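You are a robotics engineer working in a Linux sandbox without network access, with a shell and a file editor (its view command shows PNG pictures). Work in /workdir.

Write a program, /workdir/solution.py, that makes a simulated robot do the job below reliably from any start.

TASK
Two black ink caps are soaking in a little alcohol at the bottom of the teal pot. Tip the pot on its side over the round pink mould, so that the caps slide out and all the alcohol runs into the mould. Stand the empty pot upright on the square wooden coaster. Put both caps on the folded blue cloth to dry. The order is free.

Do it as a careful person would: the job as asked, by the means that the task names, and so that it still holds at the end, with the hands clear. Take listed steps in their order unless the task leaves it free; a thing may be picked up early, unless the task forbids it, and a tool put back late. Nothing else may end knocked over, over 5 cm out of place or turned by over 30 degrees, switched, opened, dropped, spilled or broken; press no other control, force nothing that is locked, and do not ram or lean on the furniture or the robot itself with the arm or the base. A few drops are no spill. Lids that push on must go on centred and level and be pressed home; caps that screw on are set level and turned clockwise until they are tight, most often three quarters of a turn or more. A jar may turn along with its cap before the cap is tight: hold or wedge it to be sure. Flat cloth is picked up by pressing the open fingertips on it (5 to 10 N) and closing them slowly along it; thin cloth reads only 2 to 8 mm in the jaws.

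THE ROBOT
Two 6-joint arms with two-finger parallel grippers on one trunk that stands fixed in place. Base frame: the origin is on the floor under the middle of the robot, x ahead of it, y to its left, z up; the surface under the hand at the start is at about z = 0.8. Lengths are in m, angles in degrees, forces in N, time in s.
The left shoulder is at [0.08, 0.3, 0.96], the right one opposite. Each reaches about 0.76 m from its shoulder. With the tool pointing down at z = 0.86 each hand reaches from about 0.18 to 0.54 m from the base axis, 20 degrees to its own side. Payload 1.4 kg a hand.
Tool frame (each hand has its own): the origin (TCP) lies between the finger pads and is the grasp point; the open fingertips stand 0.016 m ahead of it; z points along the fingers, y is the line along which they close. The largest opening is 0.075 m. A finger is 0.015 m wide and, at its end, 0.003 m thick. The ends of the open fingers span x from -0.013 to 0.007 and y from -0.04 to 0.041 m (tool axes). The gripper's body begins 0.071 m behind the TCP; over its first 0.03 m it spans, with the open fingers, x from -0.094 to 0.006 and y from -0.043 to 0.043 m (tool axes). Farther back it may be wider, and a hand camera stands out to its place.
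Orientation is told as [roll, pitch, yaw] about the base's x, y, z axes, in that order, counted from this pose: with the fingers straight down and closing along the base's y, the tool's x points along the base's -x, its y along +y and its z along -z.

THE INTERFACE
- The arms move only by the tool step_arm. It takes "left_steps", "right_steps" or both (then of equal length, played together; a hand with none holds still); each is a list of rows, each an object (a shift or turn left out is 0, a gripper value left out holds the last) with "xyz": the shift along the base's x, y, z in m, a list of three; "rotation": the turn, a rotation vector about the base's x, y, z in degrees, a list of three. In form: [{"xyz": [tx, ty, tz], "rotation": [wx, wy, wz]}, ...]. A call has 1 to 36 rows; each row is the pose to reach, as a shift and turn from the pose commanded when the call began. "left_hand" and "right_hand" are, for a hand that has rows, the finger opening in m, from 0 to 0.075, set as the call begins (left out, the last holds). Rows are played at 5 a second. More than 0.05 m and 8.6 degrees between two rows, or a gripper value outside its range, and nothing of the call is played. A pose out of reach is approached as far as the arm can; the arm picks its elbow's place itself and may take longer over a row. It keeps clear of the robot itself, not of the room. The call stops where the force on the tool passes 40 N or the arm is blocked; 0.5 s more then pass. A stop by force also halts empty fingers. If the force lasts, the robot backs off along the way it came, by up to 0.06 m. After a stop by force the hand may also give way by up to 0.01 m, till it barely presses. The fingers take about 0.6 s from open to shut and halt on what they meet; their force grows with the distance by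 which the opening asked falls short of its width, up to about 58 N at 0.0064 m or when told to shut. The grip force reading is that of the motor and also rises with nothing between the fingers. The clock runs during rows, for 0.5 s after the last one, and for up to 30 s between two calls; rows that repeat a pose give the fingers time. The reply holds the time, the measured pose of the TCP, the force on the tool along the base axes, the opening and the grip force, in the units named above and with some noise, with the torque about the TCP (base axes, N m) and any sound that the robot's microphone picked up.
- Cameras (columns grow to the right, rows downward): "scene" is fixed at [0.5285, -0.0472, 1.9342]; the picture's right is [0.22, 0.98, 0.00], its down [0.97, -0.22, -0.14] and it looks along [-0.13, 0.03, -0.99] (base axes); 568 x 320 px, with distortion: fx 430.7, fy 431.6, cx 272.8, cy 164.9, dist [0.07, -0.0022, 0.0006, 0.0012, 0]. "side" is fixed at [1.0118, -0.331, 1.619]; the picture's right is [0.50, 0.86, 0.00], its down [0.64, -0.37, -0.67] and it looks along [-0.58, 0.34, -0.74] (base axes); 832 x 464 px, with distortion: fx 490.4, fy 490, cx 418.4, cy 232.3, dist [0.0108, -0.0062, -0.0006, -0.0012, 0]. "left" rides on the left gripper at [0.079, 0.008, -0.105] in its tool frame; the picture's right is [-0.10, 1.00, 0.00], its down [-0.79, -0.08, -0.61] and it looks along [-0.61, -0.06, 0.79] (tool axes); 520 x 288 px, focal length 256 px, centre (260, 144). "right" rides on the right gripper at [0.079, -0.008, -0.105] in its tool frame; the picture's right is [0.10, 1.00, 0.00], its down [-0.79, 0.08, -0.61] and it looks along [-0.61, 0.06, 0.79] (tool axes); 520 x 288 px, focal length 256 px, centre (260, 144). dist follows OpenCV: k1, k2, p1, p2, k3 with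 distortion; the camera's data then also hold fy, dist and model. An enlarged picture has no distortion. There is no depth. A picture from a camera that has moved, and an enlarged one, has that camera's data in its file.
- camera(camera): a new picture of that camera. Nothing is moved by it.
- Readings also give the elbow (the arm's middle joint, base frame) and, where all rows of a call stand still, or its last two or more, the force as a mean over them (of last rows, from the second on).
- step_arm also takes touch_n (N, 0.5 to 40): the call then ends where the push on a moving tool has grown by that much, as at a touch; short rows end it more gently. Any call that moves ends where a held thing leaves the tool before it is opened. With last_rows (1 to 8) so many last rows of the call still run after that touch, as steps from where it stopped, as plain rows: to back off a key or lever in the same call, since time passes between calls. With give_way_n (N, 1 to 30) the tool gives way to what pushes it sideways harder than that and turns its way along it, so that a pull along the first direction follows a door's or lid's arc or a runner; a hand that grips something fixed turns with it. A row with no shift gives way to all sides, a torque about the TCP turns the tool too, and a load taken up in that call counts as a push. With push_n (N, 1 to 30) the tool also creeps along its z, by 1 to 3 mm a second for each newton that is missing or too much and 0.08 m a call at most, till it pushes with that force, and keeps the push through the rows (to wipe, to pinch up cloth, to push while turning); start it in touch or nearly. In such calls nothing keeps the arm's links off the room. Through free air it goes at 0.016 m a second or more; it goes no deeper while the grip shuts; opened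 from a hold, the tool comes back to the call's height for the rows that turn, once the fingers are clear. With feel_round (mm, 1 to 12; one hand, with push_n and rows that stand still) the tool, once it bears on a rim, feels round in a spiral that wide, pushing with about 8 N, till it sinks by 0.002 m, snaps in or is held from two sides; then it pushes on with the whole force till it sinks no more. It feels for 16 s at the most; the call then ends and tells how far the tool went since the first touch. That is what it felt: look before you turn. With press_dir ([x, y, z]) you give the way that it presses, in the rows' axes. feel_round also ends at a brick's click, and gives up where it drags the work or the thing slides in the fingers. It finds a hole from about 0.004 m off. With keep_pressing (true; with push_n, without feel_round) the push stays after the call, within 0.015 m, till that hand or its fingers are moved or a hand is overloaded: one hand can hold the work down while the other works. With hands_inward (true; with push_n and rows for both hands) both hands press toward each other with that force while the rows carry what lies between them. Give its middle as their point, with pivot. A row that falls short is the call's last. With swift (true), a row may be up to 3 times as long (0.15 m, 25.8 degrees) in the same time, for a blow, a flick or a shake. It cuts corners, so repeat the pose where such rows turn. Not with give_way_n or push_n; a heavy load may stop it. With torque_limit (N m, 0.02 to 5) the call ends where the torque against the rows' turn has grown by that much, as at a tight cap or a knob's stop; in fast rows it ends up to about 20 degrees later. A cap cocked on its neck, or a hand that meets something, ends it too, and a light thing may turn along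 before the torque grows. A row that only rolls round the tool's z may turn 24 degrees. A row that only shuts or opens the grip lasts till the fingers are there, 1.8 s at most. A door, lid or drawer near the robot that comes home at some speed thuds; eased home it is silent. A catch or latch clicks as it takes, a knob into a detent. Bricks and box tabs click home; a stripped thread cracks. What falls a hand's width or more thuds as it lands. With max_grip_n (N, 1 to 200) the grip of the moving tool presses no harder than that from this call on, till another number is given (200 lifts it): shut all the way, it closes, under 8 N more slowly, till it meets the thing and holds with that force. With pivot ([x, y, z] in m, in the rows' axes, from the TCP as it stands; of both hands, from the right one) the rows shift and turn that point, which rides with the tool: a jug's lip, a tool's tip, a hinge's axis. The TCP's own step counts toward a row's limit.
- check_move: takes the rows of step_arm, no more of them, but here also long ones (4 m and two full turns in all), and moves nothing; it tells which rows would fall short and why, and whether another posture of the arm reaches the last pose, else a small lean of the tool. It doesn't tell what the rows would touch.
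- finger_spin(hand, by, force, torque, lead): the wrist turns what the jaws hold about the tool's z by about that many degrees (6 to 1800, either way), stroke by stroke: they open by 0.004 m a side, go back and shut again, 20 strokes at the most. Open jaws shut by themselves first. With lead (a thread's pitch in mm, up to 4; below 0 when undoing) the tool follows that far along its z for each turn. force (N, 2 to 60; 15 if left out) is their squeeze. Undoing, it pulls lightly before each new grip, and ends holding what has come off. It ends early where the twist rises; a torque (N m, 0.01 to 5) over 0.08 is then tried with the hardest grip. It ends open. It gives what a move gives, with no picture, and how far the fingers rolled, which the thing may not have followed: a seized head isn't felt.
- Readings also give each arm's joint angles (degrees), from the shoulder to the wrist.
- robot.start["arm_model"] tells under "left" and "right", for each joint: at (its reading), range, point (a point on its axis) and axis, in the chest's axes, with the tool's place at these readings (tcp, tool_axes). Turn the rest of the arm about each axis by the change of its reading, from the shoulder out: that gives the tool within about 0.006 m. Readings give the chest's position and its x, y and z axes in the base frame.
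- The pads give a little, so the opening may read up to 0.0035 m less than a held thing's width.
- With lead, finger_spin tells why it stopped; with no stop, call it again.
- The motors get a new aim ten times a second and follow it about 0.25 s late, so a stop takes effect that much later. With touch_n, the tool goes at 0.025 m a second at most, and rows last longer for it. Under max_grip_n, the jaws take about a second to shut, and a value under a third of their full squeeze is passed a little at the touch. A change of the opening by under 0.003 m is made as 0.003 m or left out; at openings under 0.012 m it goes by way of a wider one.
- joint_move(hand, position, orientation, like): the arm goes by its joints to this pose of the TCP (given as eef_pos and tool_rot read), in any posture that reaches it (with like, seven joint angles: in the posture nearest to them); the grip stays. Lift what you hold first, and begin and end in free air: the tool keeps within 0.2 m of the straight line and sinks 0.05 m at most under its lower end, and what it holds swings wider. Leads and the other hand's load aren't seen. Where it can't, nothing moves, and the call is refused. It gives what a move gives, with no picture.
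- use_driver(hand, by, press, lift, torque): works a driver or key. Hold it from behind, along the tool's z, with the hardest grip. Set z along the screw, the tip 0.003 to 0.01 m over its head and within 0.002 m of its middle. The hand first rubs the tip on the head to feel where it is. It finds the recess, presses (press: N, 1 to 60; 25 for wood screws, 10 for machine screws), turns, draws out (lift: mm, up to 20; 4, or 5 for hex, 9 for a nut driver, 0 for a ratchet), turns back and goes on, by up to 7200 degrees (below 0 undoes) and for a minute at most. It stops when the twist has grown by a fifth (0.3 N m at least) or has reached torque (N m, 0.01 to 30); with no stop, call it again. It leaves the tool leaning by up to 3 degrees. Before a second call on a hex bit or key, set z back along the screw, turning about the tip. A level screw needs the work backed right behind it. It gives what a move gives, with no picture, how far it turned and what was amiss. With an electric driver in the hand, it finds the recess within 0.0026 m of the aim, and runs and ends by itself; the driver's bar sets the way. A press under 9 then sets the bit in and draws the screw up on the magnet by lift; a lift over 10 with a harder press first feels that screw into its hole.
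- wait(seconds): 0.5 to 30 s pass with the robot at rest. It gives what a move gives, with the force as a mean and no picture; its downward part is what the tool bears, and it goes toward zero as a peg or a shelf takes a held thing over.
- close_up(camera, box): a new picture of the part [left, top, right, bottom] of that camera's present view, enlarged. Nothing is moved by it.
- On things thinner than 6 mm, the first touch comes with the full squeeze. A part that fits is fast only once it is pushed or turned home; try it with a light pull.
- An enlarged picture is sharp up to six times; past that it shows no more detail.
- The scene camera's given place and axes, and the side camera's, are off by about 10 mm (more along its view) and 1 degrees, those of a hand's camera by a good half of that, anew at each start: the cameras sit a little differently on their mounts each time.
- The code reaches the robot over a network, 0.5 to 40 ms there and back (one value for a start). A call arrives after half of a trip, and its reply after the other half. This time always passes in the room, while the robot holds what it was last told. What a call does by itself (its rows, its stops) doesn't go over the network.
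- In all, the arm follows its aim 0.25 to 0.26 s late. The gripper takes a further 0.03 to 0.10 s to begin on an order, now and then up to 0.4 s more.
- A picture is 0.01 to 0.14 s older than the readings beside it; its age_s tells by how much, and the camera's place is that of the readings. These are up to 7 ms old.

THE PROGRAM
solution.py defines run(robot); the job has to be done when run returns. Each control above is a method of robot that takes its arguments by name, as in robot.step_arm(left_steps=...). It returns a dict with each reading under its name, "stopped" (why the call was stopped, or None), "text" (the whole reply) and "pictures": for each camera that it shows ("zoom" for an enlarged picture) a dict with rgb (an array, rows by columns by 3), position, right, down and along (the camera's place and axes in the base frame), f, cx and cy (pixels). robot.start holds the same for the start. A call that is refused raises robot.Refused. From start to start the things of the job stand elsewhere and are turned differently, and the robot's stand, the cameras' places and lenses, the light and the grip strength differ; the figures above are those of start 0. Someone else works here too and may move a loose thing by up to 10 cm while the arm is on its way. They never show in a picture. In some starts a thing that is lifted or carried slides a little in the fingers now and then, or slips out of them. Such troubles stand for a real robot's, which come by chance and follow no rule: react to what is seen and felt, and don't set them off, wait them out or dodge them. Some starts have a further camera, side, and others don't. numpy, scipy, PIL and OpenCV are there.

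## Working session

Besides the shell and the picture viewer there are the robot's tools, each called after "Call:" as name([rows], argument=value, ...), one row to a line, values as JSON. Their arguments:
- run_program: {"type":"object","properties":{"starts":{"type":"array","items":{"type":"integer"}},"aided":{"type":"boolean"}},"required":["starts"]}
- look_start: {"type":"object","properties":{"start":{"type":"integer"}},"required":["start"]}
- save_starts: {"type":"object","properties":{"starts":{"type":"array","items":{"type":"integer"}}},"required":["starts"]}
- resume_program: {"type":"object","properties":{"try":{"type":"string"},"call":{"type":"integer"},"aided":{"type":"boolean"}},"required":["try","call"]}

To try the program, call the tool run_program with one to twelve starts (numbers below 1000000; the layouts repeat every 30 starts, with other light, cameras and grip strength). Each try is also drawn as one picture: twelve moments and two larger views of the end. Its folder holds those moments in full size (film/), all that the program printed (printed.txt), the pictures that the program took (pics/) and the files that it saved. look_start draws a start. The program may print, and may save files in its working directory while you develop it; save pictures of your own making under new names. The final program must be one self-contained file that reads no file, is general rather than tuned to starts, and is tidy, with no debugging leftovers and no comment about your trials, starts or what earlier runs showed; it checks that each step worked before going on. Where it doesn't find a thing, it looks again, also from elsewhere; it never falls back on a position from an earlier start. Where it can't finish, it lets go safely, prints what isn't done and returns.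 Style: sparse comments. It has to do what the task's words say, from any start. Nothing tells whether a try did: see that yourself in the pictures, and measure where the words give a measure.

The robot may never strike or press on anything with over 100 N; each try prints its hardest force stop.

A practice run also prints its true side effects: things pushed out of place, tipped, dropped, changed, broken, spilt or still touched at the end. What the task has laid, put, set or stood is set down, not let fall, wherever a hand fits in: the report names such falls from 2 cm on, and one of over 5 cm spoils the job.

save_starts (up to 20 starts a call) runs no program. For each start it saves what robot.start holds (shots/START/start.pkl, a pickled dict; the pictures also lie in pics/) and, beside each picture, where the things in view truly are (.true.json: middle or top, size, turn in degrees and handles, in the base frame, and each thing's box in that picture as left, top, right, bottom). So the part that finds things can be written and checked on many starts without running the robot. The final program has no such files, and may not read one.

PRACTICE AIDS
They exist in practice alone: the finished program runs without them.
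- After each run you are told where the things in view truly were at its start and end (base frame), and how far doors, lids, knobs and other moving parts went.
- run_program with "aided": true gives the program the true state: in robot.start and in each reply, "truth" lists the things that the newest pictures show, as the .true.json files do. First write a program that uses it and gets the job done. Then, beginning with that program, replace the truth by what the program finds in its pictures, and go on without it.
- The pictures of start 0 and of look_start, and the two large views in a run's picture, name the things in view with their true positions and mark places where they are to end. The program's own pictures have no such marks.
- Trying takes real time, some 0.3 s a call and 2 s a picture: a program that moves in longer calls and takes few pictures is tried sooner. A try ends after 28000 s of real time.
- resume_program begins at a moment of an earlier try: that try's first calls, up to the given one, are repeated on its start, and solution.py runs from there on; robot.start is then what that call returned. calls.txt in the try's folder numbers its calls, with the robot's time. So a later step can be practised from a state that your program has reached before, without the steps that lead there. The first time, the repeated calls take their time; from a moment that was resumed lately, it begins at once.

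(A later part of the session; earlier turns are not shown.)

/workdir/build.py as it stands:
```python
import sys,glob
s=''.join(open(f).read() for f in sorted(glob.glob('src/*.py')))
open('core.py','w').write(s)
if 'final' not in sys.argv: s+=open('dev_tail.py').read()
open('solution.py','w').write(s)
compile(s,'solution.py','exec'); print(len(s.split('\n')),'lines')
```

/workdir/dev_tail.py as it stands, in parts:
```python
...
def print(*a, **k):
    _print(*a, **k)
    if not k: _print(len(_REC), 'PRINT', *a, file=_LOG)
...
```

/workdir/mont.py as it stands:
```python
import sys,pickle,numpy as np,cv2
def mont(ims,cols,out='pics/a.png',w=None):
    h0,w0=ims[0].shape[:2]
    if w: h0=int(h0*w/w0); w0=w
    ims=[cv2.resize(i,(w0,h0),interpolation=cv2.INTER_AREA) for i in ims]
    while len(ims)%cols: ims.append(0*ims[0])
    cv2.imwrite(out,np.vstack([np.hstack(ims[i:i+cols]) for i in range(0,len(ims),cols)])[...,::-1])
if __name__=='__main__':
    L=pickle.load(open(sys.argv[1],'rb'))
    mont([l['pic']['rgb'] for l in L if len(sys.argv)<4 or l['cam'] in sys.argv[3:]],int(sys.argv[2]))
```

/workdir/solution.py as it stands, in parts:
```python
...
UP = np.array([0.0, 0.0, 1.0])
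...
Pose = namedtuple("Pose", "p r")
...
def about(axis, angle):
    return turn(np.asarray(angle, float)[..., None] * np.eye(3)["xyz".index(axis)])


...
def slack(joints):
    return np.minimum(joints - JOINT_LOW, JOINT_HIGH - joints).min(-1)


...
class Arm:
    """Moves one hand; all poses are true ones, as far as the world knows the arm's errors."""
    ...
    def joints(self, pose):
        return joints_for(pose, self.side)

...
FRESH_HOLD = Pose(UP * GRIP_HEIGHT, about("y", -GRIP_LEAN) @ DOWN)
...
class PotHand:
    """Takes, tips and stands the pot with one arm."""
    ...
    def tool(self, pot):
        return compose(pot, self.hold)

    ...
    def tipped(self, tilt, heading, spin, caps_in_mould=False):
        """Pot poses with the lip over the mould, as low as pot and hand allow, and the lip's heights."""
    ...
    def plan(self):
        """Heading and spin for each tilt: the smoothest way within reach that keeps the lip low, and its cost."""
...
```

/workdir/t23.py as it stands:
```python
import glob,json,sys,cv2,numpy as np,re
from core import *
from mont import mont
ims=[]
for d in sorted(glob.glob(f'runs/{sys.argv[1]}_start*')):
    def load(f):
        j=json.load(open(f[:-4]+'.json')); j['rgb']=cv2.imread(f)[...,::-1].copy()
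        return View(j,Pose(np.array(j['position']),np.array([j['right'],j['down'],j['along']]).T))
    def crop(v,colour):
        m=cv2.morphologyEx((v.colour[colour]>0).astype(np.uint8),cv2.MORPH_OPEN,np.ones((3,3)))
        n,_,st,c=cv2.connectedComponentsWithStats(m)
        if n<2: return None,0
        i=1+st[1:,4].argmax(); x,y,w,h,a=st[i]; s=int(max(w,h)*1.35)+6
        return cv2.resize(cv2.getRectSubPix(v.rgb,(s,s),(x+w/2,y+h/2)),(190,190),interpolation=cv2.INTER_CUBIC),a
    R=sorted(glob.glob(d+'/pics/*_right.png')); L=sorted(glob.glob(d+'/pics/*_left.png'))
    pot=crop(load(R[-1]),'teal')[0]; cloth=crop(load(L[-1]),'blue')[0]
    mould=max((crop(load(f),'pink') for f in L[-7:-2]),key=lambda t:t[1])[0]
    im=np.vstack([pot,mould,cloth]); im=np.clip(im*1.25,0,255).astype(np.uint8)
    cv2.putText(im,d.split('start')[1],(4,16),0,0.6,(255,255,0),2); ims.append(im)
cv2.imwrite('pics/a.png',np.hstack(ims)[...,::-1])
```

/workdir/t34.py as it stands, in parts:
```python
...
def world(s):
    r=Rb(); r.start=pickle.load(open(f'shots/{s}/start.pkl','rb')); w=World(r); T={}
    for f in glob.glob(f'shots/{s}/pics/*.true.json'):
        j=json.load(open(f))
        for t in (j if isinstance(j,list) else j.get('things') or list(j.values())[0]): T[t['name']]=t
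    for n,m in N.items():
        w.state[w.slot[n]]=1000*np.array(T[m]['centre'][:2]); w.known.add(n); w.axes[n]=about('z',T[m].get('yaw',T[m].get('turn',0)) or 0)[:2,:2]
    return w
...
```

View /workdir/pics/c.png

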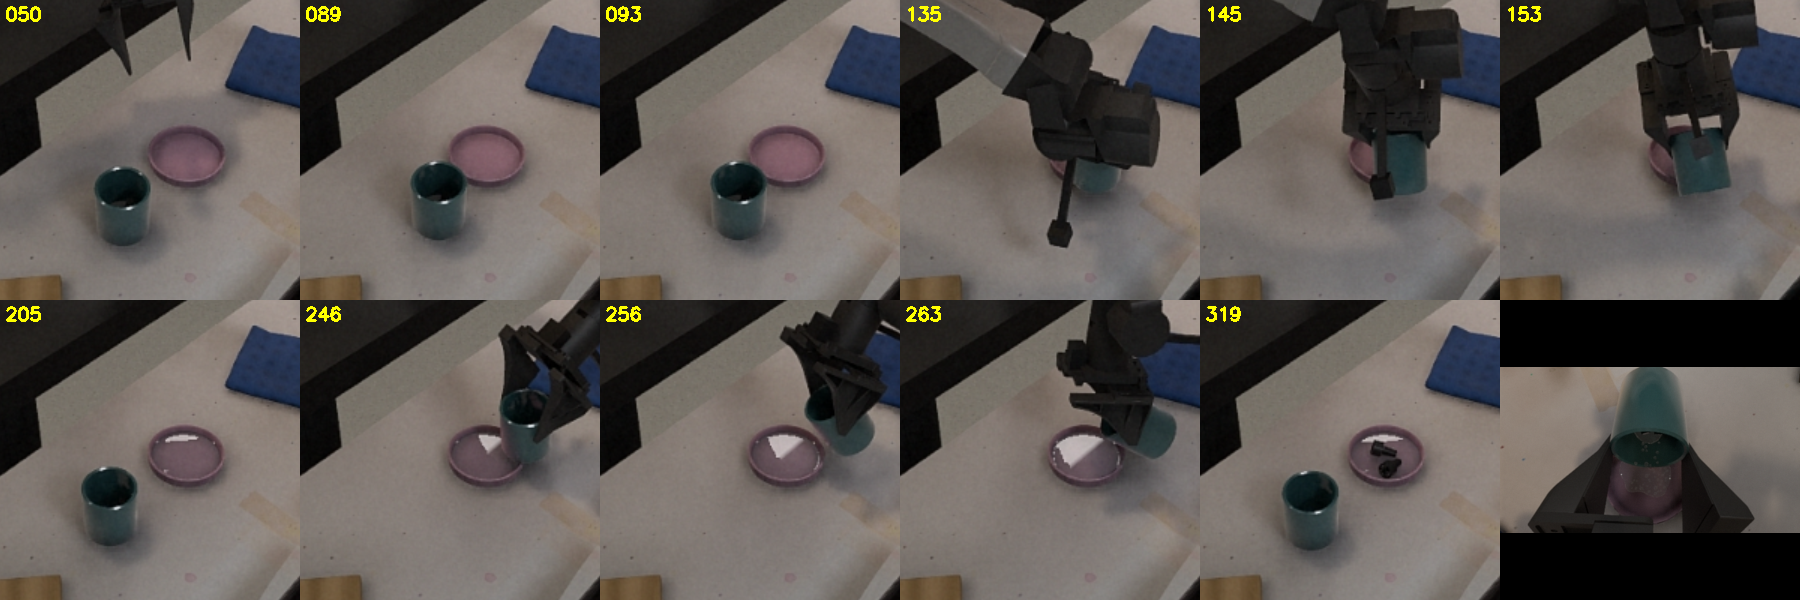

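```bash
cd /workdir && python3 build.py final >/dev/null && cmp solution.py final_v25.py && cat > t42.py <<'EOF'
from t34 import *
for s,dz,rot in [(10,0,0),(10,0.006,0),(10,0.012,0),(10,0,6),(10,0,-6),(10,0.012,-6)]:
    w=world(s); w.lifted={'pot'}; out=[]
    for hand in ('right','left'):
        a=Arm(w,hand); h=PotHand(w,a,None); h.hold=Pose(FRESH_HOLD.p+UP*dz,about('y',rot)@FRESH_HOLD.r); pl,cost=h.plan()
        q=np.array([a.joints(h.tool(h.tipped(*st)[0])) for st in pl])
        out.append((hand,round(cost),pl[[0,8,-1],1].round().tolist(),pl[[0,-1],2].round().tolist(),round(slack(q).min()),round(q[:,2].min())))
    print(s,dz,rot,out)
row=[]
for s in range(30):
    w=world(s); w.lifted={'pot'}; a=Arm(w,'right'); h=PotHand(w,a,None); pl,cost=h.plan()
    row.append((s,round(cost),round(pl[-1,1])))
print(row)
EOF
python3 t42.py
```

```text
10 0 0 [('right', 22, [140.0, 149.0, 150.0], [-30.0, 0.0], 21, 63), ('left', 22, [-130.0, -140.0, -140.0], [30.0, 0.0], 21, 83)]
10 0.006 0 [('right', 24, [140.0, 150.0, 150.0], [-30.0, 0.0], 19, 62), ('left', 24, [-130.0, -140.0, -140.0], [30.0, 0.0], 22, 82)]
10 0.012 0 [('right', 26, [140.0, 150.0, 150.0], [-30.0, 0.0], 20, 62), ('left', 25, [-130.0, -140.0, -140.0], [30.0, 0.0], 23, 81)]
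10 0 6 [('right', 27, [140.0, 150.0, 150.0], [-30.0, 0.0], 18, 63), ('left', 27, [60.0, 70.0, 70.0], [-30.0, 0.0], 19, 84)]
10 0 -6 [('right', 20, [120.0, 144.0, 150.0], [-10.0, 0.0], 19, 68), ('left', 20, [55.0, 60.0, 65.0], [-25.0, 0.0], 19, 79)]
10 0.012 -6 [('right', 22, [125.0, 149.0, 150.0], [-15.0, 0.0], 19, 63), ('left', 21, [-130.0, -140.0, -140.0], [30.0, 0.0], 19, 83)]
[(0, 26, 155), (1, 23, -60), (2, 23, -60), (3, 22, -70), (4, 22, 155), (5, 23, 145), (6, 24, 155), (7, 35, -65), (8, 27, -65), (9, 23, -70), (10, 22, 150), (11, 24, 160), (12, 57, 130), (13, 25, 145), (14, 25, 155), (15, 23, -65), (16, 28, 160), (17, 23, -70), (18, 28, 150), (19, 38, 145), (20, 35, 140), (21, 22, -60), (22, 23, 155), (23, 22, 145), (24, 23, 145), (25, 23, 155), (26, 23, 160), (27, 28, -70), (28, 27, 145), (29, 23, 155)]
```

```bash
cd /workdir && python3 - <<'EOF'
import cv2,numpy as np
d='runs/057_start220/pics/'
ims=[cv2.putText(cv2.imread(d+n+'_right.png')[:,130:390].copy(),n,(5,20),0,0.6,(0,255,255),2) for n in ('116','131','142','150','163','181')]
cv2.imwrite('pics/c.png',np.hstack(ims))
EOF
```

```text
(no output)
```

View /workdir/pics/c.png

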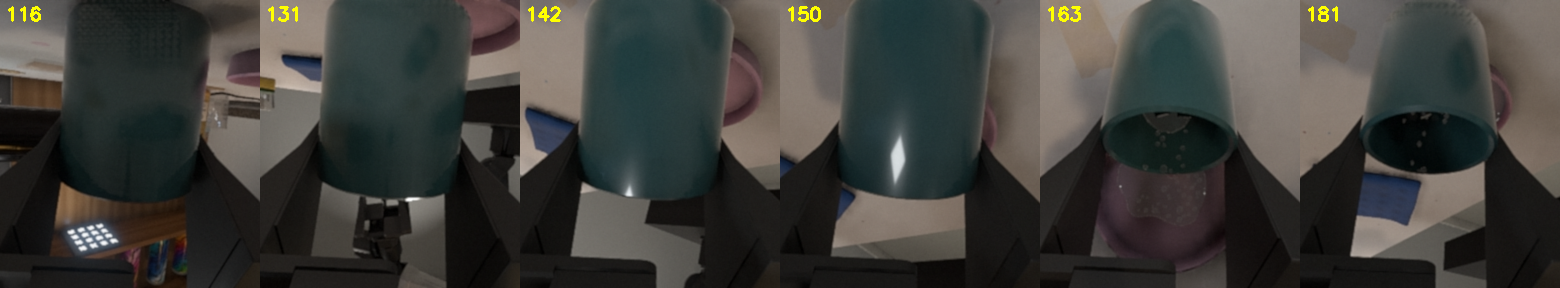

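Call:
run_program(starts=[230,231,232,233,234,235,236,237,238,239])

```text
start 230: the program ran to its end; ended at 445 s after 289 calls; force stops 0; side effects: none; picture: runs/058_start230/film.png
truly, at the start (base frame, m): tool pot middle [0.48, -0.05, 0.837], turned -90.0 degrees; coaster mould middle [0.513, 0.081, 0.807], turned 3.0 degrees; wooden coaster middle [0.476, -0.178, 0.806], turned -132.0 degrees; ink bottle cap middle [0.48, -0.063, 0.821], turned -90.0 degrees; folded cleaning cloth middle [0.413, 0.332, 0.81], turned 137.0 degrees; ink bottle cap middle [0.48, -0.037, 0.821], turned -90.0 degrees; ink bottle cap middle [0.615, -0.346, 0.873], turned -86.0 degrees; white ink bottle middle [0.615, -0.346, 0.843], turned -86.0 degrees; mixing cup middle [0.615, 0.37, 0.833], turned -94.0 degrees; ink bottle cap middle [0.611, -0.401, 0.873], turned -71.0 degrees; teal ink bottle middle [0.611, -0.401, 0.843], turned -71.0 degrees; ink bottle cap middle [0.611, -0.458, 0.873], turned -70.0 degrees; blue ink bottle middle [0.611, -0.458, 0.843], turned -70.0 degrees; mixing cup middle [0.625, 0.455, 0.833], turned -108.0 degrees; ink bottle cap middle [0.613, -0.519, 0.873], turned -89.0 degrees; purple ink bottle middle [0.613, -0.519, 0.843], turned -89.0 degrees
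truly, at the end (base frame, m): tool pot middle [0.484, -0.177, 0.849], turned -111.0 degrees; coaster mould middle [0.513, 0.086, 0.807], turned 5.0 degrees; wooden coaster middle [0.476, -0.178, 0.806], turned -132.0 degrees; ink bottle cap middle [0.424, 0.304, 0.829], turned -82.0 degrees; folded cleaning cloth middle [0.414, 0.332, 0.81], turned 137.0 degrees; ink bottle cap middle [0.402, 0.354, 0.829], turned -116.0 degrees; ink bottle cap middle [0.611, -0.458, 0.873], turned -70.0 degrees; ink bottle cap middle [0.611, -0.401, 0.873], turned -71.0 degrees; ink bottle cap middle [0.613, -0.519, 0.873], turned -89.0 degrees; blue ink bottle middle [0.611, -0.458, 0.843], turned -70.0 degrees; teal ink bottle middle [0.611, -0.401, 0.843], turned -71.0 degrees; ink bottle cap middle [0.615, -0.346, 0.873], turned -86.0 degrees; ink bottle cap middle [0.612, -0.576, 0.873], turned -106.0 degrees; purple ink bottle middle [0.613, -0.519, 0.843], turned -89.0 degrees; white ink bottle middle [0.615, -0.346, 0.843], turned -86.0 degrees; pink ink bottle middle [0.612, -0.576, 0.843], turned -106.0 degrees
truly, parts that move: drive socket turns from 0 (shut) to 360 (open) degrees: 0 at the start, 0 to 0 on the way, 0 at the end; turner switch turns from -12 (shut) to 12 (open) degrees: -12 at the start, -12 to -12 on the way, -12 at the end
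Done.

start 231: the program ran to its end; ended at 405 s after 260 calls; force stops 0; side effects: none; picture: runs/058_start231/film.png
truly, at the start (base frame, m): tool pot middle [0.48, -0.05, 0.837], turned -90.0 degrees; coaster mould middle [0.397, 0.059, 0.807], turned -78.0 degrees; wooden coaster middle [0.498, -0.166, 0.806], turned -35.0 degrees; folded cleaning cloth middle [0.429, 0.319, 0.81], turned -84.0 degrees; ink bottle cap middle [0.48, -0.037, 0.821], turned -90.0 degrees; ink bottle cap middle [0.615, -0.346, 0.873], turned -86.0 degrees; white ink bottle middle [0.615, -0.346, 0.843], turned -86.0 degrees; mixing cup middle [0.615, 0.37, 0.833], turned -94.0 degrees; ink bottle cap middle [0.611, -0.401, 0.873], turned -71.0 degrees; teal ink bottle middle [0.611, -0.401, 0.843], turned -71.0 degrees; ink bottle cap middle [0.611, -0.458, 0.873], turned -70.0 degrees; blue ink bottle middle [0.611, -0.458, 0.843], turned -70.0 degrees; mixing cup middle [0.625, 0.455, 0.833], turned -108.0 degrees; ink bottle cap middle [0.613, -0.519, 0.873], turned -89.0 degrees; red ink bottle middle [0.697, -0.373, 0.843], turned -89.0 degrees; purple ink bottle middle [0.613, -0.519, 0.843], turned -89.0 degrees
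truly, at the end (base frame, m): tool pot middle [0.503, -0.161, 0.849], turned -109.0 degrees; coaster mould middle [0.397, 0.059, 0.807], turned -78.0 degrees; wooden coaster middle [0.498, -0.166, 0.806], turned -34.0 degrees; ink bottle cap middle [0.432, 0.285, 0.829], turned 107.0 degrees; folded cleaning cloth middle [0.429, 0.319, 0.81], turned -85.0 degrees; ink bottle cap middle [0.43, 0.343, 0.829], turned 74.0 degrees; ink bottle cap middle [0.611, -0.458, 0.873], turned -70.0 degrees; ink bottle cap middle [0.611, -0.401, 0.873], turned -71.0 degrees; ink bottle cap middle [0.613, -0.519, 0.873], turned -89.0 degrees; blue ink bottle middle [0.611, -0.458, 0.843], turned -70.0 degrees; ink bottle cap middle [0.615, -0.346, 0.873], turned -86.0 degrees; teal ink bottle middle [0.611, -0.401, 0.843], turned -71.0 degrees; ink bottle cap middle [0.612, -0.576, 0.873], turned -106.0 degrees; purple ink bottle middle [0.613, -0.519, 0.843], turned -89.0 degrees; mixing cup middle [0.615, 0.37, 0.833], turned -94.0 degrees; mixing cup middle [0.625, 0.455, 0.833], turned -108.0 degrees
truly, parts that move: drive socket turns from 0 (shut) to 360 (open) degrees: 0 at the start, 0 to 0 on the way, 0 at the end; turner switch turns from -12 (shut) to 12 (open) degrees: -12 at the start, -12 to -12 on the way, -12 at the end
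Done.

start 232: the program ran to its end; ended at 400 s after 253 calls; force stops 0; side effects: none; picture: runs/058_start232/film.png
truly, at the start (base frame, m): tool pot middle [0.48, -0.05, 0.837], turned -90.0 degrees; coaster mould middle [0.411, 0.068, 0.807], turned 112.0 degrees; wooden coaster middle [0.412, -0.222, 0.806], turned 29.0 degrees; ink bottle cap middle [0.48, -0.063, 0.821], turned -90.0 degrees; folded cleaning cloth middle [0.414, 0.399, 0.81], turned -15.0 degrees; ink bottle cap middle [0.48, -0.037, 0.821], turned -90.0 degrees; ink bottle cap middle [0.615, -0.346, 0.873], turned -86.0 degrees; white ink bottle middle [0.615, -0.346, 0.843], turned -86.0 degrees; ink bottle cap middle [0.611, -0.401, 0.873], turned -71.0 degrees; mixing cup middle [0.615, 0.37, 0.833], turned -94.0 degrees; teal ink bottle middle [0.611, -0.401, 0.843], turned -71.0 degrees; ink bottle cap middle [0.611, -0.458, 0.873], turned -70.0 degrees; blue ink bottle middle [0.611, -0.458, 0.843], turned -70.0 degrees; mixing cup middle [0.625, 0.455, 0.833], turned -108.0 degrees; ink bottle cap middle [0.613, -0.519, 0.873], turned -89.0 degrees; purple ink bottle middle [0.613, -0.519, 0.843], turned -89.0 degrees
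truly, at the end (base frame, m): tool pot middle [0.419, -0.219, 0.849], turned -80.0 degrees; coaster mould middle [0.411, 0.068, 0.807], turned 112.0 degrees; wooden coaster middle [0.412, -0.222, 0.806], turned 29.0 degrees; ink bottle cap middle [0.425, 0.371, 0.829], turned -77.0 degrees; folded cleaning cloth middle [0.414, 0.399, 0.81], turned -15.0 degrees; ink bottle cap middle [0.413, 0.422, 0.829], turned -3.0 degrees; ink bottle cap middle [0.611, -0.458, 0.873], turned -70.0 degrees; ink bottle cap middle [0.611, -0.401, 0.873], turned -71.0 degrees; ink bottle cap middle [0.613, -0.519, 0.873], turned -89.0 degrees; blue ink bottle middle [0.611, -0.458, 0.843], turned -70.0 degrees; ink bottle cap middle [0.615, -0.346, 0.873], turned -86.0 degrees; teal ink bottle middle [0.611, -0.401, 0.843], turned -71.0 degrees; purple ink bottle middle [0.613, -0.519, 0.843], turned -89.0 degrees; ink bottle cap middle [0.612, -0.576, 0.873], turned -106.0 degrees; white ink bottle middle [0.615, -0.346, 0.843], turned -86.0 degrees; pink ink bottle middle [0.612, -0.576, 0.843], turned -106.0 degrees
truly, parts that move: drive socket turns from 0 (shut) to 360 (open) degrees: 0 at the start, 0 to 0 on the way, 0 at the end; turner switch turns from -12 (shut) to 12 (open) degrees: -12 at the start, -12 to -12 on the way, -12 at the end
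Done.

start 233: the program ran to its end; ended at 402 s after 258 calls; force stops 0; side effects: none; picture: runs/058_start233/film.png
truly, at the start (base frame, m): tool pot middle [0.53, -0.1, 0.837], turned -90.0 degrees; coaster mould middle [0.425, 0.021, 0.807], turned -168.0 degrees; wooden coaster middle [0.501, -0.282, 0.806], turned -137.0 degrees; ink bottle cap middle [0.53, -0.113, 0.821], turned -90.0 degrees; folded cleaning cloth middle [0.48, 0.259, 0.81], turned 81.0 degrees; ink bottle cap middle [0.53, -0.087, 0.821], turned -90.0 degrees; mixing cup middle [0.665, 0.32, 0.833], turned -94.0 degrees; ink bottle cap middle [0.665, -0.396, 0.873], turned -86.0 degrees; white ink bottle middle [0.665, -0.396, 0.843], turned -86.0 degrees; ink bottle cap middle [0.661, -0.451, 0.873], turned -71.0 degrees; mixing cup middle [0.675, 0.405, 0.833], turned -108.0 degrees; teal ink bottle middle [0.661, -0.451, 0.843], turned -71.0 degrees; ink bottle cap middle [0.661, -0.508, 0.873], turned -70.0 degrees; blue ink bottle middle [0.661, -0.508, 0.843], turned -70.0 degrees; red ink bottle middle [0.747, -0.423, 0.843], turned -89.0 degrees; ink bottle cap middle [0.663, -0.569, 0.873], turned -89.0 degrees
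truly, at the end (base frame, m): tool pot middle [0.504, -0.282, 0.849], turned -117.0 degrees; coaster mould middle [0.425, 0.021, 0.807], turned -168.0 degrees; wooden coaster middle [0.501, -0.282, 0.806], turned -137.0 degrees; ink bottle cap middle [0.466, 0.279, 0.829], turned 91.0 degrees; folded cleaning cloth middle [0.48, 0.259, 0.81], turned 81.0 degrees; ink bottle cap middle [0.469, 0.228, 0.829], turned 168.0 degrees; ink bottle cap middle [0.661, -0.451, 0.873], turned -71.0 degrees; ink bottle cap middle [0.661, -0.508, 0.873], turned -70.0 degrees; ink bottle cap middle [0.665, -0.396, 0.873], turned -86.0 degrees; teal ink bottle middle [0.661, -0.451, 0.843], turned -71.0 degrees; blue ink bottle middle [0.661, -0.508, 0.843], turned -70.0 degrees; white ink bottle middle [0.665, -0.396, 0.843], turned -86.0 degrees; ink bottle cap middle [0.663, -0.569, 0.873], turned -89.0 degrees; purple ink bottle middle [0.663, -0.569, 0.843], turned -89.0 degrees; mixing cup middle [0.675, 0.405, 0.833], turned -108.0 degrees; ink bottle cap middle [0.662, -0.626, 0.873], turned -106.0 degrees
truly, parts that move: drive socket turns from 0 (shut) to 360 (open) degrees: 0 at the start, 0 to 0 on the way, 0 at the end; turner switch turns from -12 (shut) to 12 (open) degrees: -12 at the start, -12 to -12 on the way, -12 at the end
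Done.

start 234: the program ran to its end; ended at 401 s after 256 calls; force stops 0; side effects: none; picture: runs/058_start234/film.png
truly, at the start (base frame, m): tool pot middle [0.48, -0.1, 0.837], turned -90.0 degrees; coaster mould middle [0.481, 0.014, 0.807], turned 96.0 degrees; wooden coaster middle [0.409, -0.234, 0.806], turned 93.0 degrees; ink bottle cap middle [0.48, -0.113, 0.821], turned -90.0 degrees; folded cleaning cloth middle [0.435, 0.227, 0.81], turned 125.0 degrees; ink bottle cap middle [0.48, -0.087, 0.821], turned -90.0 degrees; mixing cup middle [0.615, 0.32, 0.833], turned -94.0 degrees; ink bottle cap middle [0.615, -0.396, 0.873], turned -86.0 degrees; white ink bottle middle [0.615, -0.396, 0.843], turned -86.0 degrees; mixing cup middle [0.625, 0.405, 0.833], turned -108.0 degrees; ink bottle cap middle [0.611, -0.451, 0.873], turned -71.0 degrees; teal ink bottle middle [0.611, -0.451, 0.843], turned -71.0 degrees; ink bottle cap middle [0.611, -0.508, 0.873], turned -70.0 degrees; blue ink bottle middle [0.611, -0.508, 0.843], turned -70.0 degrees; red ink bottle middle [0.697, -0.423, 0.843], turned -89.0 degrees; ink bottle cap middle [0.613, -0.569, 0.873], turned -89.0 degrees
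truly, at the end (base frame, m): tool pot middle [0.411, -0.232, 0.849], turned -69.0 degrees; coaster mould middle [0.481, 0.014, 0.807], turned 96.0 degrees; wooden coaster middle [0.409, -0.234, 0.806], turned 93.0 degrees; ink bottle cap middle [0.437, 0.249, 0.829], turned -94.0 degrees; folded cleaning cloth middle [0.434, 0.227, 0.81], turned 125.0 degrees; ink bottle cap middle [0.442, 0.195, 0.829], turned -92.0 degrees; mixing cup middle [0.625, 0.405, 0.833], turned -108.0 degrees; ink bottle cap middle [0.611, -0.451, 0.873], turned -71.0 degrees; ink bottle cap middle [0.611, -0.508, 0.873], turned -70.0 degrees; mixing cup middle [0.615, 0.32, 0.833], turned -94.0 degrees; ink bottle cap middle [0.615, -0.396, 0.873], turned -86.0 degrees; teal ink bottle middle [0.611, -0.451, 0.843], turned -71.0 degrees; sponge middle [0.62, 0.56, 0.816]; blue ink bottle middle [0.611, -0.508, 0.843], turned -70.0 degrees; ink bottle cap middle [0.613, -0.569, 0.873], turned -89.0 degrees; white ink bottle middle [0.615, -0.396, 0.843], turned -86.0 degrees
truly, parts that move: drive socket turns from 0 (shut) to 360 (open) degrees: 0 at the start, 0 to 0 on the way, 0 at the end; turner switch turns from -12 (shut) to 12 (open) degrees: -12 at the start, -12 to -12 on the way, -12 at the end
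Done.

start 235: the program ran to its end; ended at 506 s after 324 calls; force stops 0; side effects: none; picture: runs/058_start235/film.png
truly, at the start (base frame, m): tool pot middle [0.43, -0.05, 0.837], turned -90.0 degrees; coaster mould middle [0.372, 0.083, 0.807], turned 81.0 degrees; wooden coaster middle [0.407, -0.166, 0.806], turned -74.0 degrees; ink bottle cap middle [0.43, -0.063, 0.821], turned -90.0 degrees; folded cleaning cloth middle [0.342, 0.338, 0.81], turned 90.0 degrees; ink bottle cap middle [0.43, -0.037, 0.821], turned -90.0 degrees; ink bottle cap middle [0.565, -0.346, 0.873], turned -86.0 degrees; white ink bottle middle [0.565, -0.346, 0.843], turned -86.0 degrees; mixing cup middle [0.565, 0.37, 0.833], turned -94.0 degrees; ink bottle cap middle [0.561, -0.401, 0.873], turned -71.0 degrees; teal ink bottle middle [0.561, -0.401, 0.843], turned -71.0 degrees; ink bottle cap middle [0.561, -0.458, 0.873], turned -70.0 degrees; blue ink bottle middle [0.561, -0.458, 0.843], turned -70.0 degrees; mixing cup middle [0.575, 0.455, 0.833], turned -108.0 degrees; red ink bottle middle [0.647, -0.373, 0.843], turned -89.0 degrees; ink bottle cap middle [0.563, -0.519, 0.873], turned -89.0 degrees
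truly, at the end (base frame, m): tool pot middle [0.408, -0.167, 0.849], turned -77.0 degrees; coaster mould middle [0.372, 0.083, 0.807], turned 81.0 degrees; wooden coaster middle [0.407, -0.166, 0.806], turned -74.0 degrees; ink bottle cap middle [0.341, 0.361, 0.829], turned 140.0 degrees; folded cleaning cloth middle [0.342, 0.338, 0.81], turned 90.0 degrees; ink bottle cap middle [0.348, 0.307, 0.829], turned 41.0 degrees; ink bottle cap middle [0.561, -0.458, 0.873], turned -70.0 degrees; ink bottle cap middle [0.561, -0.401, 0.873], turned -71.0 degrees; ink bottle cap middle [0.563, -0.519, 0.873], turned -89.0 degrees; mixing cup middle [0.565, 0.37, 0.833], turned -94.0 degrees; mixing cup middle [0.575, 0.455, 0.833], turned -108.0 degrees; blue ink bottle middle [0.561, -0.458, 0.843], turned -70.0 degrees; teal ink bottle middle [0.561, -0.401, 0.843], turned -71.0 degrees; ink bottle cap middle [0.565, -0.346, 0.873], turned -86.0 degrees; ink bottle cap middle [0.562, -0.576, 0.873], turned -106.0 degrees; purple ink bottle middle [0.563, -0.519, 0.843], turned -89.0 degrees
truly, parts that move: drive socket turns from 0 (shut) to 360 (open) degrees: 0 at the start, 0 to 0 on the way, 0 at the end; turner switch turns from -12 (shut) to 12 (open) degrees: -12 at the start, -12 to -12 on the way, -12 at the end
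Setback: something slipped out of the right hand.
Done.

start 236: the program ran to its end; ended at 452 s after 288 calls; force stops 0; side effects: none; picture: runs/058_start236/film.png
truly, at the start (base frame, m): tool pot middle [0.48, -0.05, 0.837], turned -90.0 degrees; coaster mould middle [0.395, 0.104, 0.807], turned 62.0 degrees; wooden coaster middle [0.392, -0.193, 0.806], turned -149.0 degrees; folded cleaning cloth middle [0.379, 0.292, 0.81], turned 82.0 degrees; ink bottle cap middle [0.48, -0.037, 0.821], turned -90.0 degrees; ink bottle cap middle [0.615, -0.346, 0.873], turned -86.0 degrees; white ink bottle middle [0.615, -0.346, 0.843], turned -86.0 degrees; mixing cup middle [0.615, 0.37, 0.833], turned -94.0 degrees; ink bottle cap middle [0.611, -0.401, 0.873], turned -71.0 degrees; teal ink bottle middle [0.611, -0.401, 0.843], turned -71.0 degrees; ink bottle cap middle [0.611, -0.458, 0.873], turned -70.0 degrees; mixing cup middle [0.625, 0.455, 0.833], turned -108.0 degrees; ink bottle cap middle [0.613, -0.519, 0.873], turned -89.0 degrees; purple ink bottle middle [0.613, -0.519, 0.843], turned -89.0 degrees; red ink bottle middle [0.697, -0.373, 0.843], turned -89.0 degrees; ink bottle cap middle [0.696, -0.429, 0.873], turned -69.0 degrees
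truly, at the end (base frame, m): tool pot middle [0.396, -0.194, 0.849], turned -75.0 degrees; coaster mould middle [0.395, 0.104, 0.807], turned 62.0 degrees; wooden coaster middle [0.392, -0.193, 0.806], turned -149.0 degrees; ink bottle cap middle [0.379, 0.256, 0.829], turned -170.0 degrees; folded cleaning cloth middle [0.379, 0.292, 0.81], turned 82.0 degrees; ink bottle cap middle [0.382, 0.316, 0.829], turned 72.0 degrees; ink bottle cap middle [0.611, -0.458, 0.873], turned -70.0 degrees; mixing cup middle [0.615, 0.37, 0.833], turned -94.0 degrees; mixing cup middle [0.625, 0.455, 0.833], turned -108.0 degrees; ink bottle cap middle [0.611, -0.401, 0.873], turned -71.0 degrees; ink bottle cap middle [0.613, -0.519, 0.873], turned -89.0 degrees; blue ink bottle middle [0.611, -0.458, 0.843], turned -70.0 degrees; teal ink bottle middle [0.611, -0.401, 0.843], turned -71.0 degrees; ink bottle cap middle [0.615, -0.346, 0.873], turned -86.0 degrees; ink bottle cap middle [0.612, -0.576, 0.873], turned -106.0 degrees; purple ink bottle middle [0.613, -0.519, 0.843], turned -89.0 degrees
truly, parts that move: drive socket turns from 0 (shut) to 360 (open) degrees: 0 at the start, 0 to 0 on the way, 0 at the end; turner switch turns from -12 (shut) to 12 (open) degrees: -12 at the start, -12 to -12 on the way, -12 at the end
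Done.

start 237: the program ran to its end; ended at 409 s after 265 calls; force stops 0; side effects: none; picture: runs/058_start237/film.png
truly, at the start (base frame, m): tool pot middle [0.43, -0.05, 0.837], turned -90.0 degrees; coaster mould middle [0.479, 0.091, 0.807], turned -176.0 degrees; wooden coaster middle [0.456, -0.195, 0.806], turned 23.0 degrees; ink bottle cap middle [0.43, -0.063, 0.821], turned -90.0 degrees; folded cleaning cloth middle [0.417, 0.284, 0.81], turned -177.0 degrees; ink bottle cap middle [0.43, -0.037, 0.821], turned -90.0 degrees; ink bottle cap middle [0.565, -0.346, 0.873], turned -86.0 degrees; white ink bottle middle [0.565, -0.346, 0.843], turned -86.0 degrees; mixing cup middle [0.565, 0.37, 0.833], turned -94.0 degrees; ink bottle cap middle [0.561, -0.401, 0.873], turned -71.0 degrees; teal ink bottle middle [0.561, -0.401, 0.843], turned -71.0 degrees; ink bottle cap middle [0.561, -0.458, 0.873], turned -70.0 degrees; blue ink bottle middle [0.561, -0.458, 0.843], turned -70.0 degrees; mixing cup middle [0.575, 0.455, 0.833], turned -108.0 degrees; red ink bottle middle [0.647, -0.373, 0.843], turned -89.0 degrees; ink bottle cap middle [0.563, -0.519, 0.873], turned -89.0 degrees
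truly, at the end (base frame, m): tool pot middle [0.462, -0.193, 0.849], turned -109.0 degrees; coaster mould middle [0.479, 0.091, 0.807], turned -176.0 degrees; wooden coaster middle [0.456, -0.195, 0.806], turned 23.0 degrees; ink bottle cap middle [0.401, 0.305, 0.829], turned 63.0 degrees; folded cleaning cloth middle [0.417, 0.284, 0.81], turned -177.0 degrees; ink bottle cap middle [0.429, 0.247, 0.829], turned 44.0 degrees; ink bottle cap middle [0.561, -0.458, 0.873], turned -70.0 degrees; ink bottle cap middle [0.561, -0.401, 0.873], turned -71.0 degrees; mixing cup middle [0.565, 0.37, 0.833], turned -94.0 degrees; ink bottle cap middle [0.563, -0.519, 0.873], turned -89.0 degrees; mixing cup middle [0.575, 0.455, 0.833], turned -108.0 degrees; blue ink bottle middle [0.561, -0.458, 0.843], turned -70.0 degrees; teal ink bottle middle [0.561, -0.401, 0.843], turned -71.0 degrees; ink bottle cap middle [0.565, -0.346, 0.873], turned -86.0 degrees; ink bottle cap middle [0.562, -0.576, 0.873], turned -106.0 degrees; purple ink bottle middle [0.563, -0.519, 0.843], turned -89.0 degrees
truly, parts that move: drive socket turns from 0 (shut) to 360 (open) degrees: 0 at the start, 0 to 0 on the way, 0 at the end; turner switch turns from -12 (shut) to 12 (open) degrees: -12 at the start, -12 to -12 on the way, -12 at the end
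Done.

start 238: the program ran to its end; ended at 425 s after 271 calls; force stops 0; side effects: none; picture: runs/058_start238/film.png
truly, at the start (base frame, m): tool pot middle [0.53, -0.1, 0.837], turned -90.0 degrees; coaster mould middle [0.522, 0.025, 0.807], turned -52.0 degrees; wooden coaster middle [0.525, -0.274, 0.806], turned 3.0 degrees; ink bottle cap middle [0.53, -0.113, 0.821], turned -90.0 degrees; folded cleaning cloth middle [0.476, 0.294, 0.81], turned 161.0 degrees; ink bottle cap middle [0.53, -0.087, 0.821], turned -90.0 degrees; mixing cup middle [0.665, 0.32, 0.833], turned -94.0 degrees; ink bottle cap middle [0.665, -0.396, 0.873], turned -86.0 degrees; white ink bottle middle [0.665, -0.396, 0.843], turned -86.0 degrees; mixing cup middle [0.675, 0.405, 0.833], turned -108.0 degrees; ink bottle cap middle [0.661, -0.451, 0.873], turned -71.0 degrees; teal ink bottle middle [0.661, -0.451, 0.843], turned -71.0 degrees; ink bottle cap middle [0.661, -0.508, 0.873], turned -70.0 degrees; blue ink bottle middle [0.661, -0.508, 0.843], turned -70.0 degrees; red ink bottle middle [0.747, -0.423, 0.843], turned -89.0 degrees; ink bottle cap middle [0.663, -0.569, 0.873], turned -89.0 degrees
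truly, at the end (base frame, m): tool pot middle [0.528, -0.273, 0.849], turned -109.0 degrees; coaster mould middle [0.522, 0.025, 0.807], turned -52.0 degrees; wooden coaster middle [0.525, -0.274, 0.806], turned 3.0 degrees; ink bottle cap middle [0.489, 0.257, 0.829], turned -178.0 degrees; folded cleaning cloth middle [0.476, 0.294, 0.81], turned 161.0 degrees; ink bottle cap middle [0.476, 0.316, 0.837], turned 50.0 degrees; ink bottle cap middle [0.661, -0.451, 0.873], turned -71.0 degrees; ink bottle cap middle [0.661, -0.508, 0.873], turned -70.0 degrees; mixing cup middle [0.675, 0.405, 0.833], turned -108.0 degrees; ink bottle cap middle [0.665, -0.396, 0.873], turned -86.0 degrees; mixing cup middle [0.665, 0.32, 0.833], turned -94.0 degrees; teal ink bottle middle [0.661, -0.451, 0.843], turned -71.0 degrees; blue ink bottle middle [0.661, -0.508, 0.843], turned -70.0 degrees; ink bottle cap middle [0.663, -0.569, 0.873], turned -89.0 degrees; sponge middle [0.67, 0.56, 0.816]; white ink bottle middle [0.665, -0.396, 0.843], turned -86.0 degrees
truly, parts that move: drive socket turns from 0 (shut) to 360 (open) degrees: 0 at the start, 0 to 0 on the way, 0 at the end; turner switch turns from -12 (shut) to 12 (open) degrees: -12 at the start, -12 to -12 on the way, -12 at the end
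Done.

start 239: the program ran to its end; ended at 404 s after 256 calls; force stops 0; side effects: none; picture: runs/058_start239/film.png
truly, at the start (base frame, m): tool pot middle [0.43, -0.05, 0.837], turned -90.0 degrees; coaster mould middle [0.367, 0.068, 0.807], turned 2.0 degrees; wooden coaster middle [0.408, -0.28, 0.806], turned -125.0 degrees; ink bottle cap middle [0.43, -0.063, 0.821], turned -90.0 degrees; folded cleaning cloth middle [0.366, 0.352, 0.81], turned 18.0 degrees; ink bottle cap middle [0.43, -0.037, 0.821], turned -90.0 degrees; ink bottle cap middle [0.565, -0.346, 0.873], turned -86.0 degrees; white ink bottle middle [0.565, -0.346, 0.843], turned -86.0 degrees; mixing cup middle [0.565, 0.37, 0.833], turned -94.0 degrees; ink bottle cap middle [0.561, -0.401, 0.873], turned -71.0 degrees; teal ink bottle middle [0.561, -0.401, 0.843], turned -71.0 degrees; ink bottle cap middle [0.561, -0.458, 0.873], turned -70.0 degrees; blue ink bottle middle [0.561, -0.458, 0.843], turned -70.0 degrees; mixing cup middle [0.575, 0.455, 0.833], turned -108.0 degrees; red ink bottle middle [0.647, -0.373, 0.843], turned -89.0 degrees; ink bottle cap middle [0.563, -0.519, 0.873], turned -89.0 degrees
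truly, at the end (base frame, m): tool pot middle [0.416, -0.278, 0.849], turned -154.0 degrees; coaster mould middle [0.367, 0.069, 0.807], turned 2.0 degrees; wooden coaster middle [0.408, -0.28, 0.806], turned -125.0 degrees; ink bottle cap middle [0.367, 0.381, 0.829], turned 148.0 degrees; folded cleaning cloth middle [0.366, 0.352, 0.81], turned 18.0 degrees; ink bottle cap middle [0.365, 0.318, 0.829], turned 88.0 degrees; ink bottle cap middle [0.561, -0.458, 0.873], turned -70.0 degrees; ink bottle cap middle [0.561, -0.401, 0.873], turned -71.0 degrees; ink bottle cap middle [0.563, -0.519, 0.873], turned -89.0 degrees; blue ink bottle middle [0.561, -0.458, 0.843], turned -70.0 degrees; mixing cup middle [0.565, 0.37, 0.833], turned -94.0 degrees; mixing cup middle [0.575, 0.455, 0.833], turned -108.0 degrees; teal ink bottle middle [0.561, -0.401, 0.843], turned -71.0 degrees; ink bottle cap middle [0.565, -0.346, 0.873], turned -86.0 degrees; ink bottle cap middle [0.562, -0.576, 0.873], turned -106.0 degrees; purple ink bottle middle [0.563, -0.519, 0.843], turned -89.0 degrees
truly, parts that move: drive socket turns from 0 (shut) to 360 (open) degrees: 0 at the start, 0 to 0 on the way, 0 at the end; turner switch turns from -12 (shut) to 12 (open) degrees: -12 at the start, -12 to -12 on the way, -12 at the end
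Done.
```

```bash
cd /workdir && python3 t23.py 058 && python3 t27.py 058; python3 - <<'EOF'
import cv2,numpy as np
a=cv2.imread('pics/a.png'); b=cv2.imread('pics/b.png')
im=np.vstack([a[:190],a[380:],cv2.resize(b,(1900,712))])
cv2.imwrite('pics/a.png',cv2.resize(im,None,fx=0.75,fy=0.75,interpolation=cv2.INTER_AREA))
EOF
cmp solution.py final_v25.py && cmp solution.py runs/058_start239/solution.py && echo "final file is the one tried"; grep -nE "open\(|pickle|truth|TODO|start [0-9]" solution.py; grep -n "^import\|^from" solution.py
```

```text
final file is the one tried
5:from collections import namedtuple
6:from contextlib import suppress
8:import cv2
9:import numpy as np
10:from scipy.ndimage import map_coordinates
11:from scipy.spatial.transform import Rotation
```

View /workdir/pics/a.png

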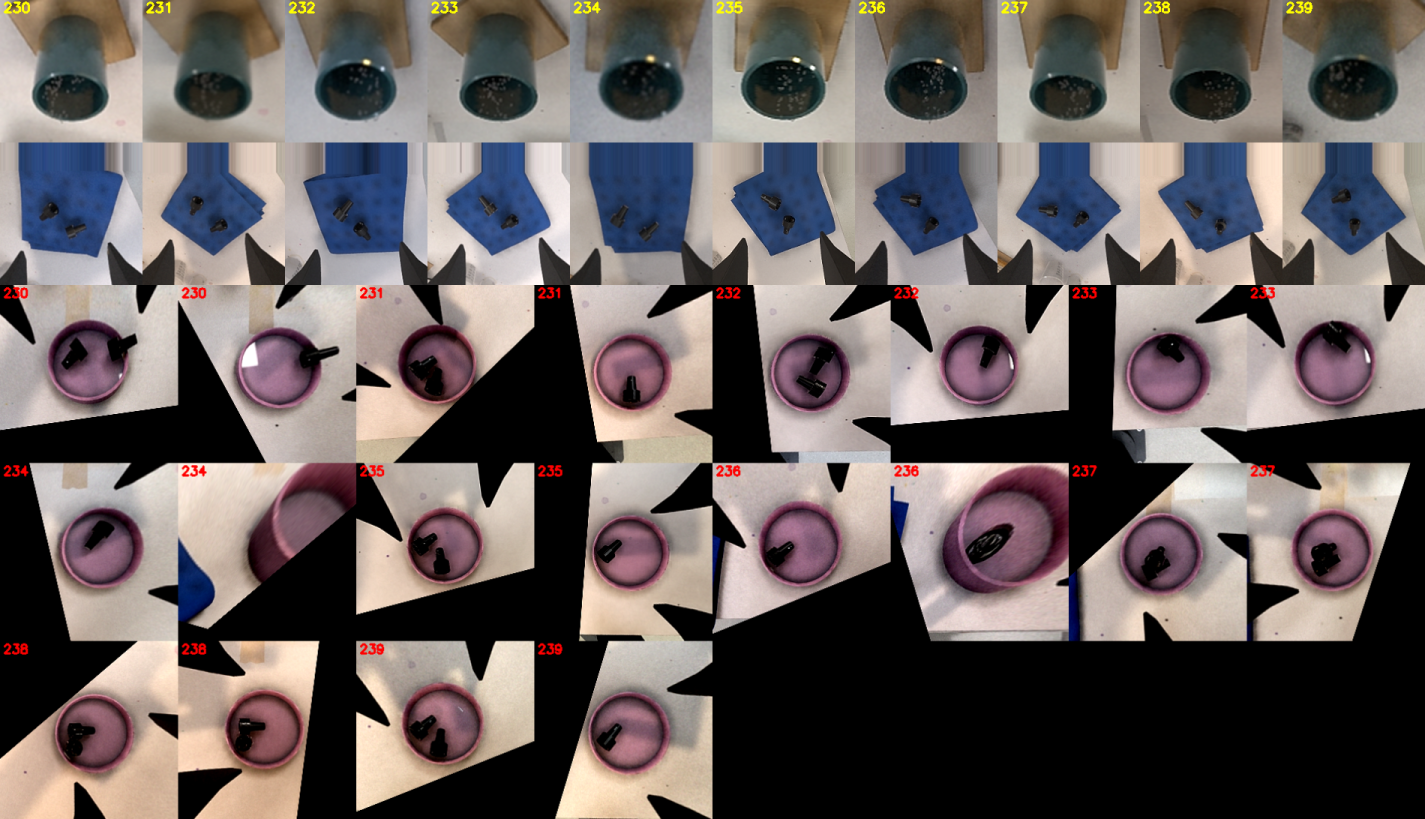

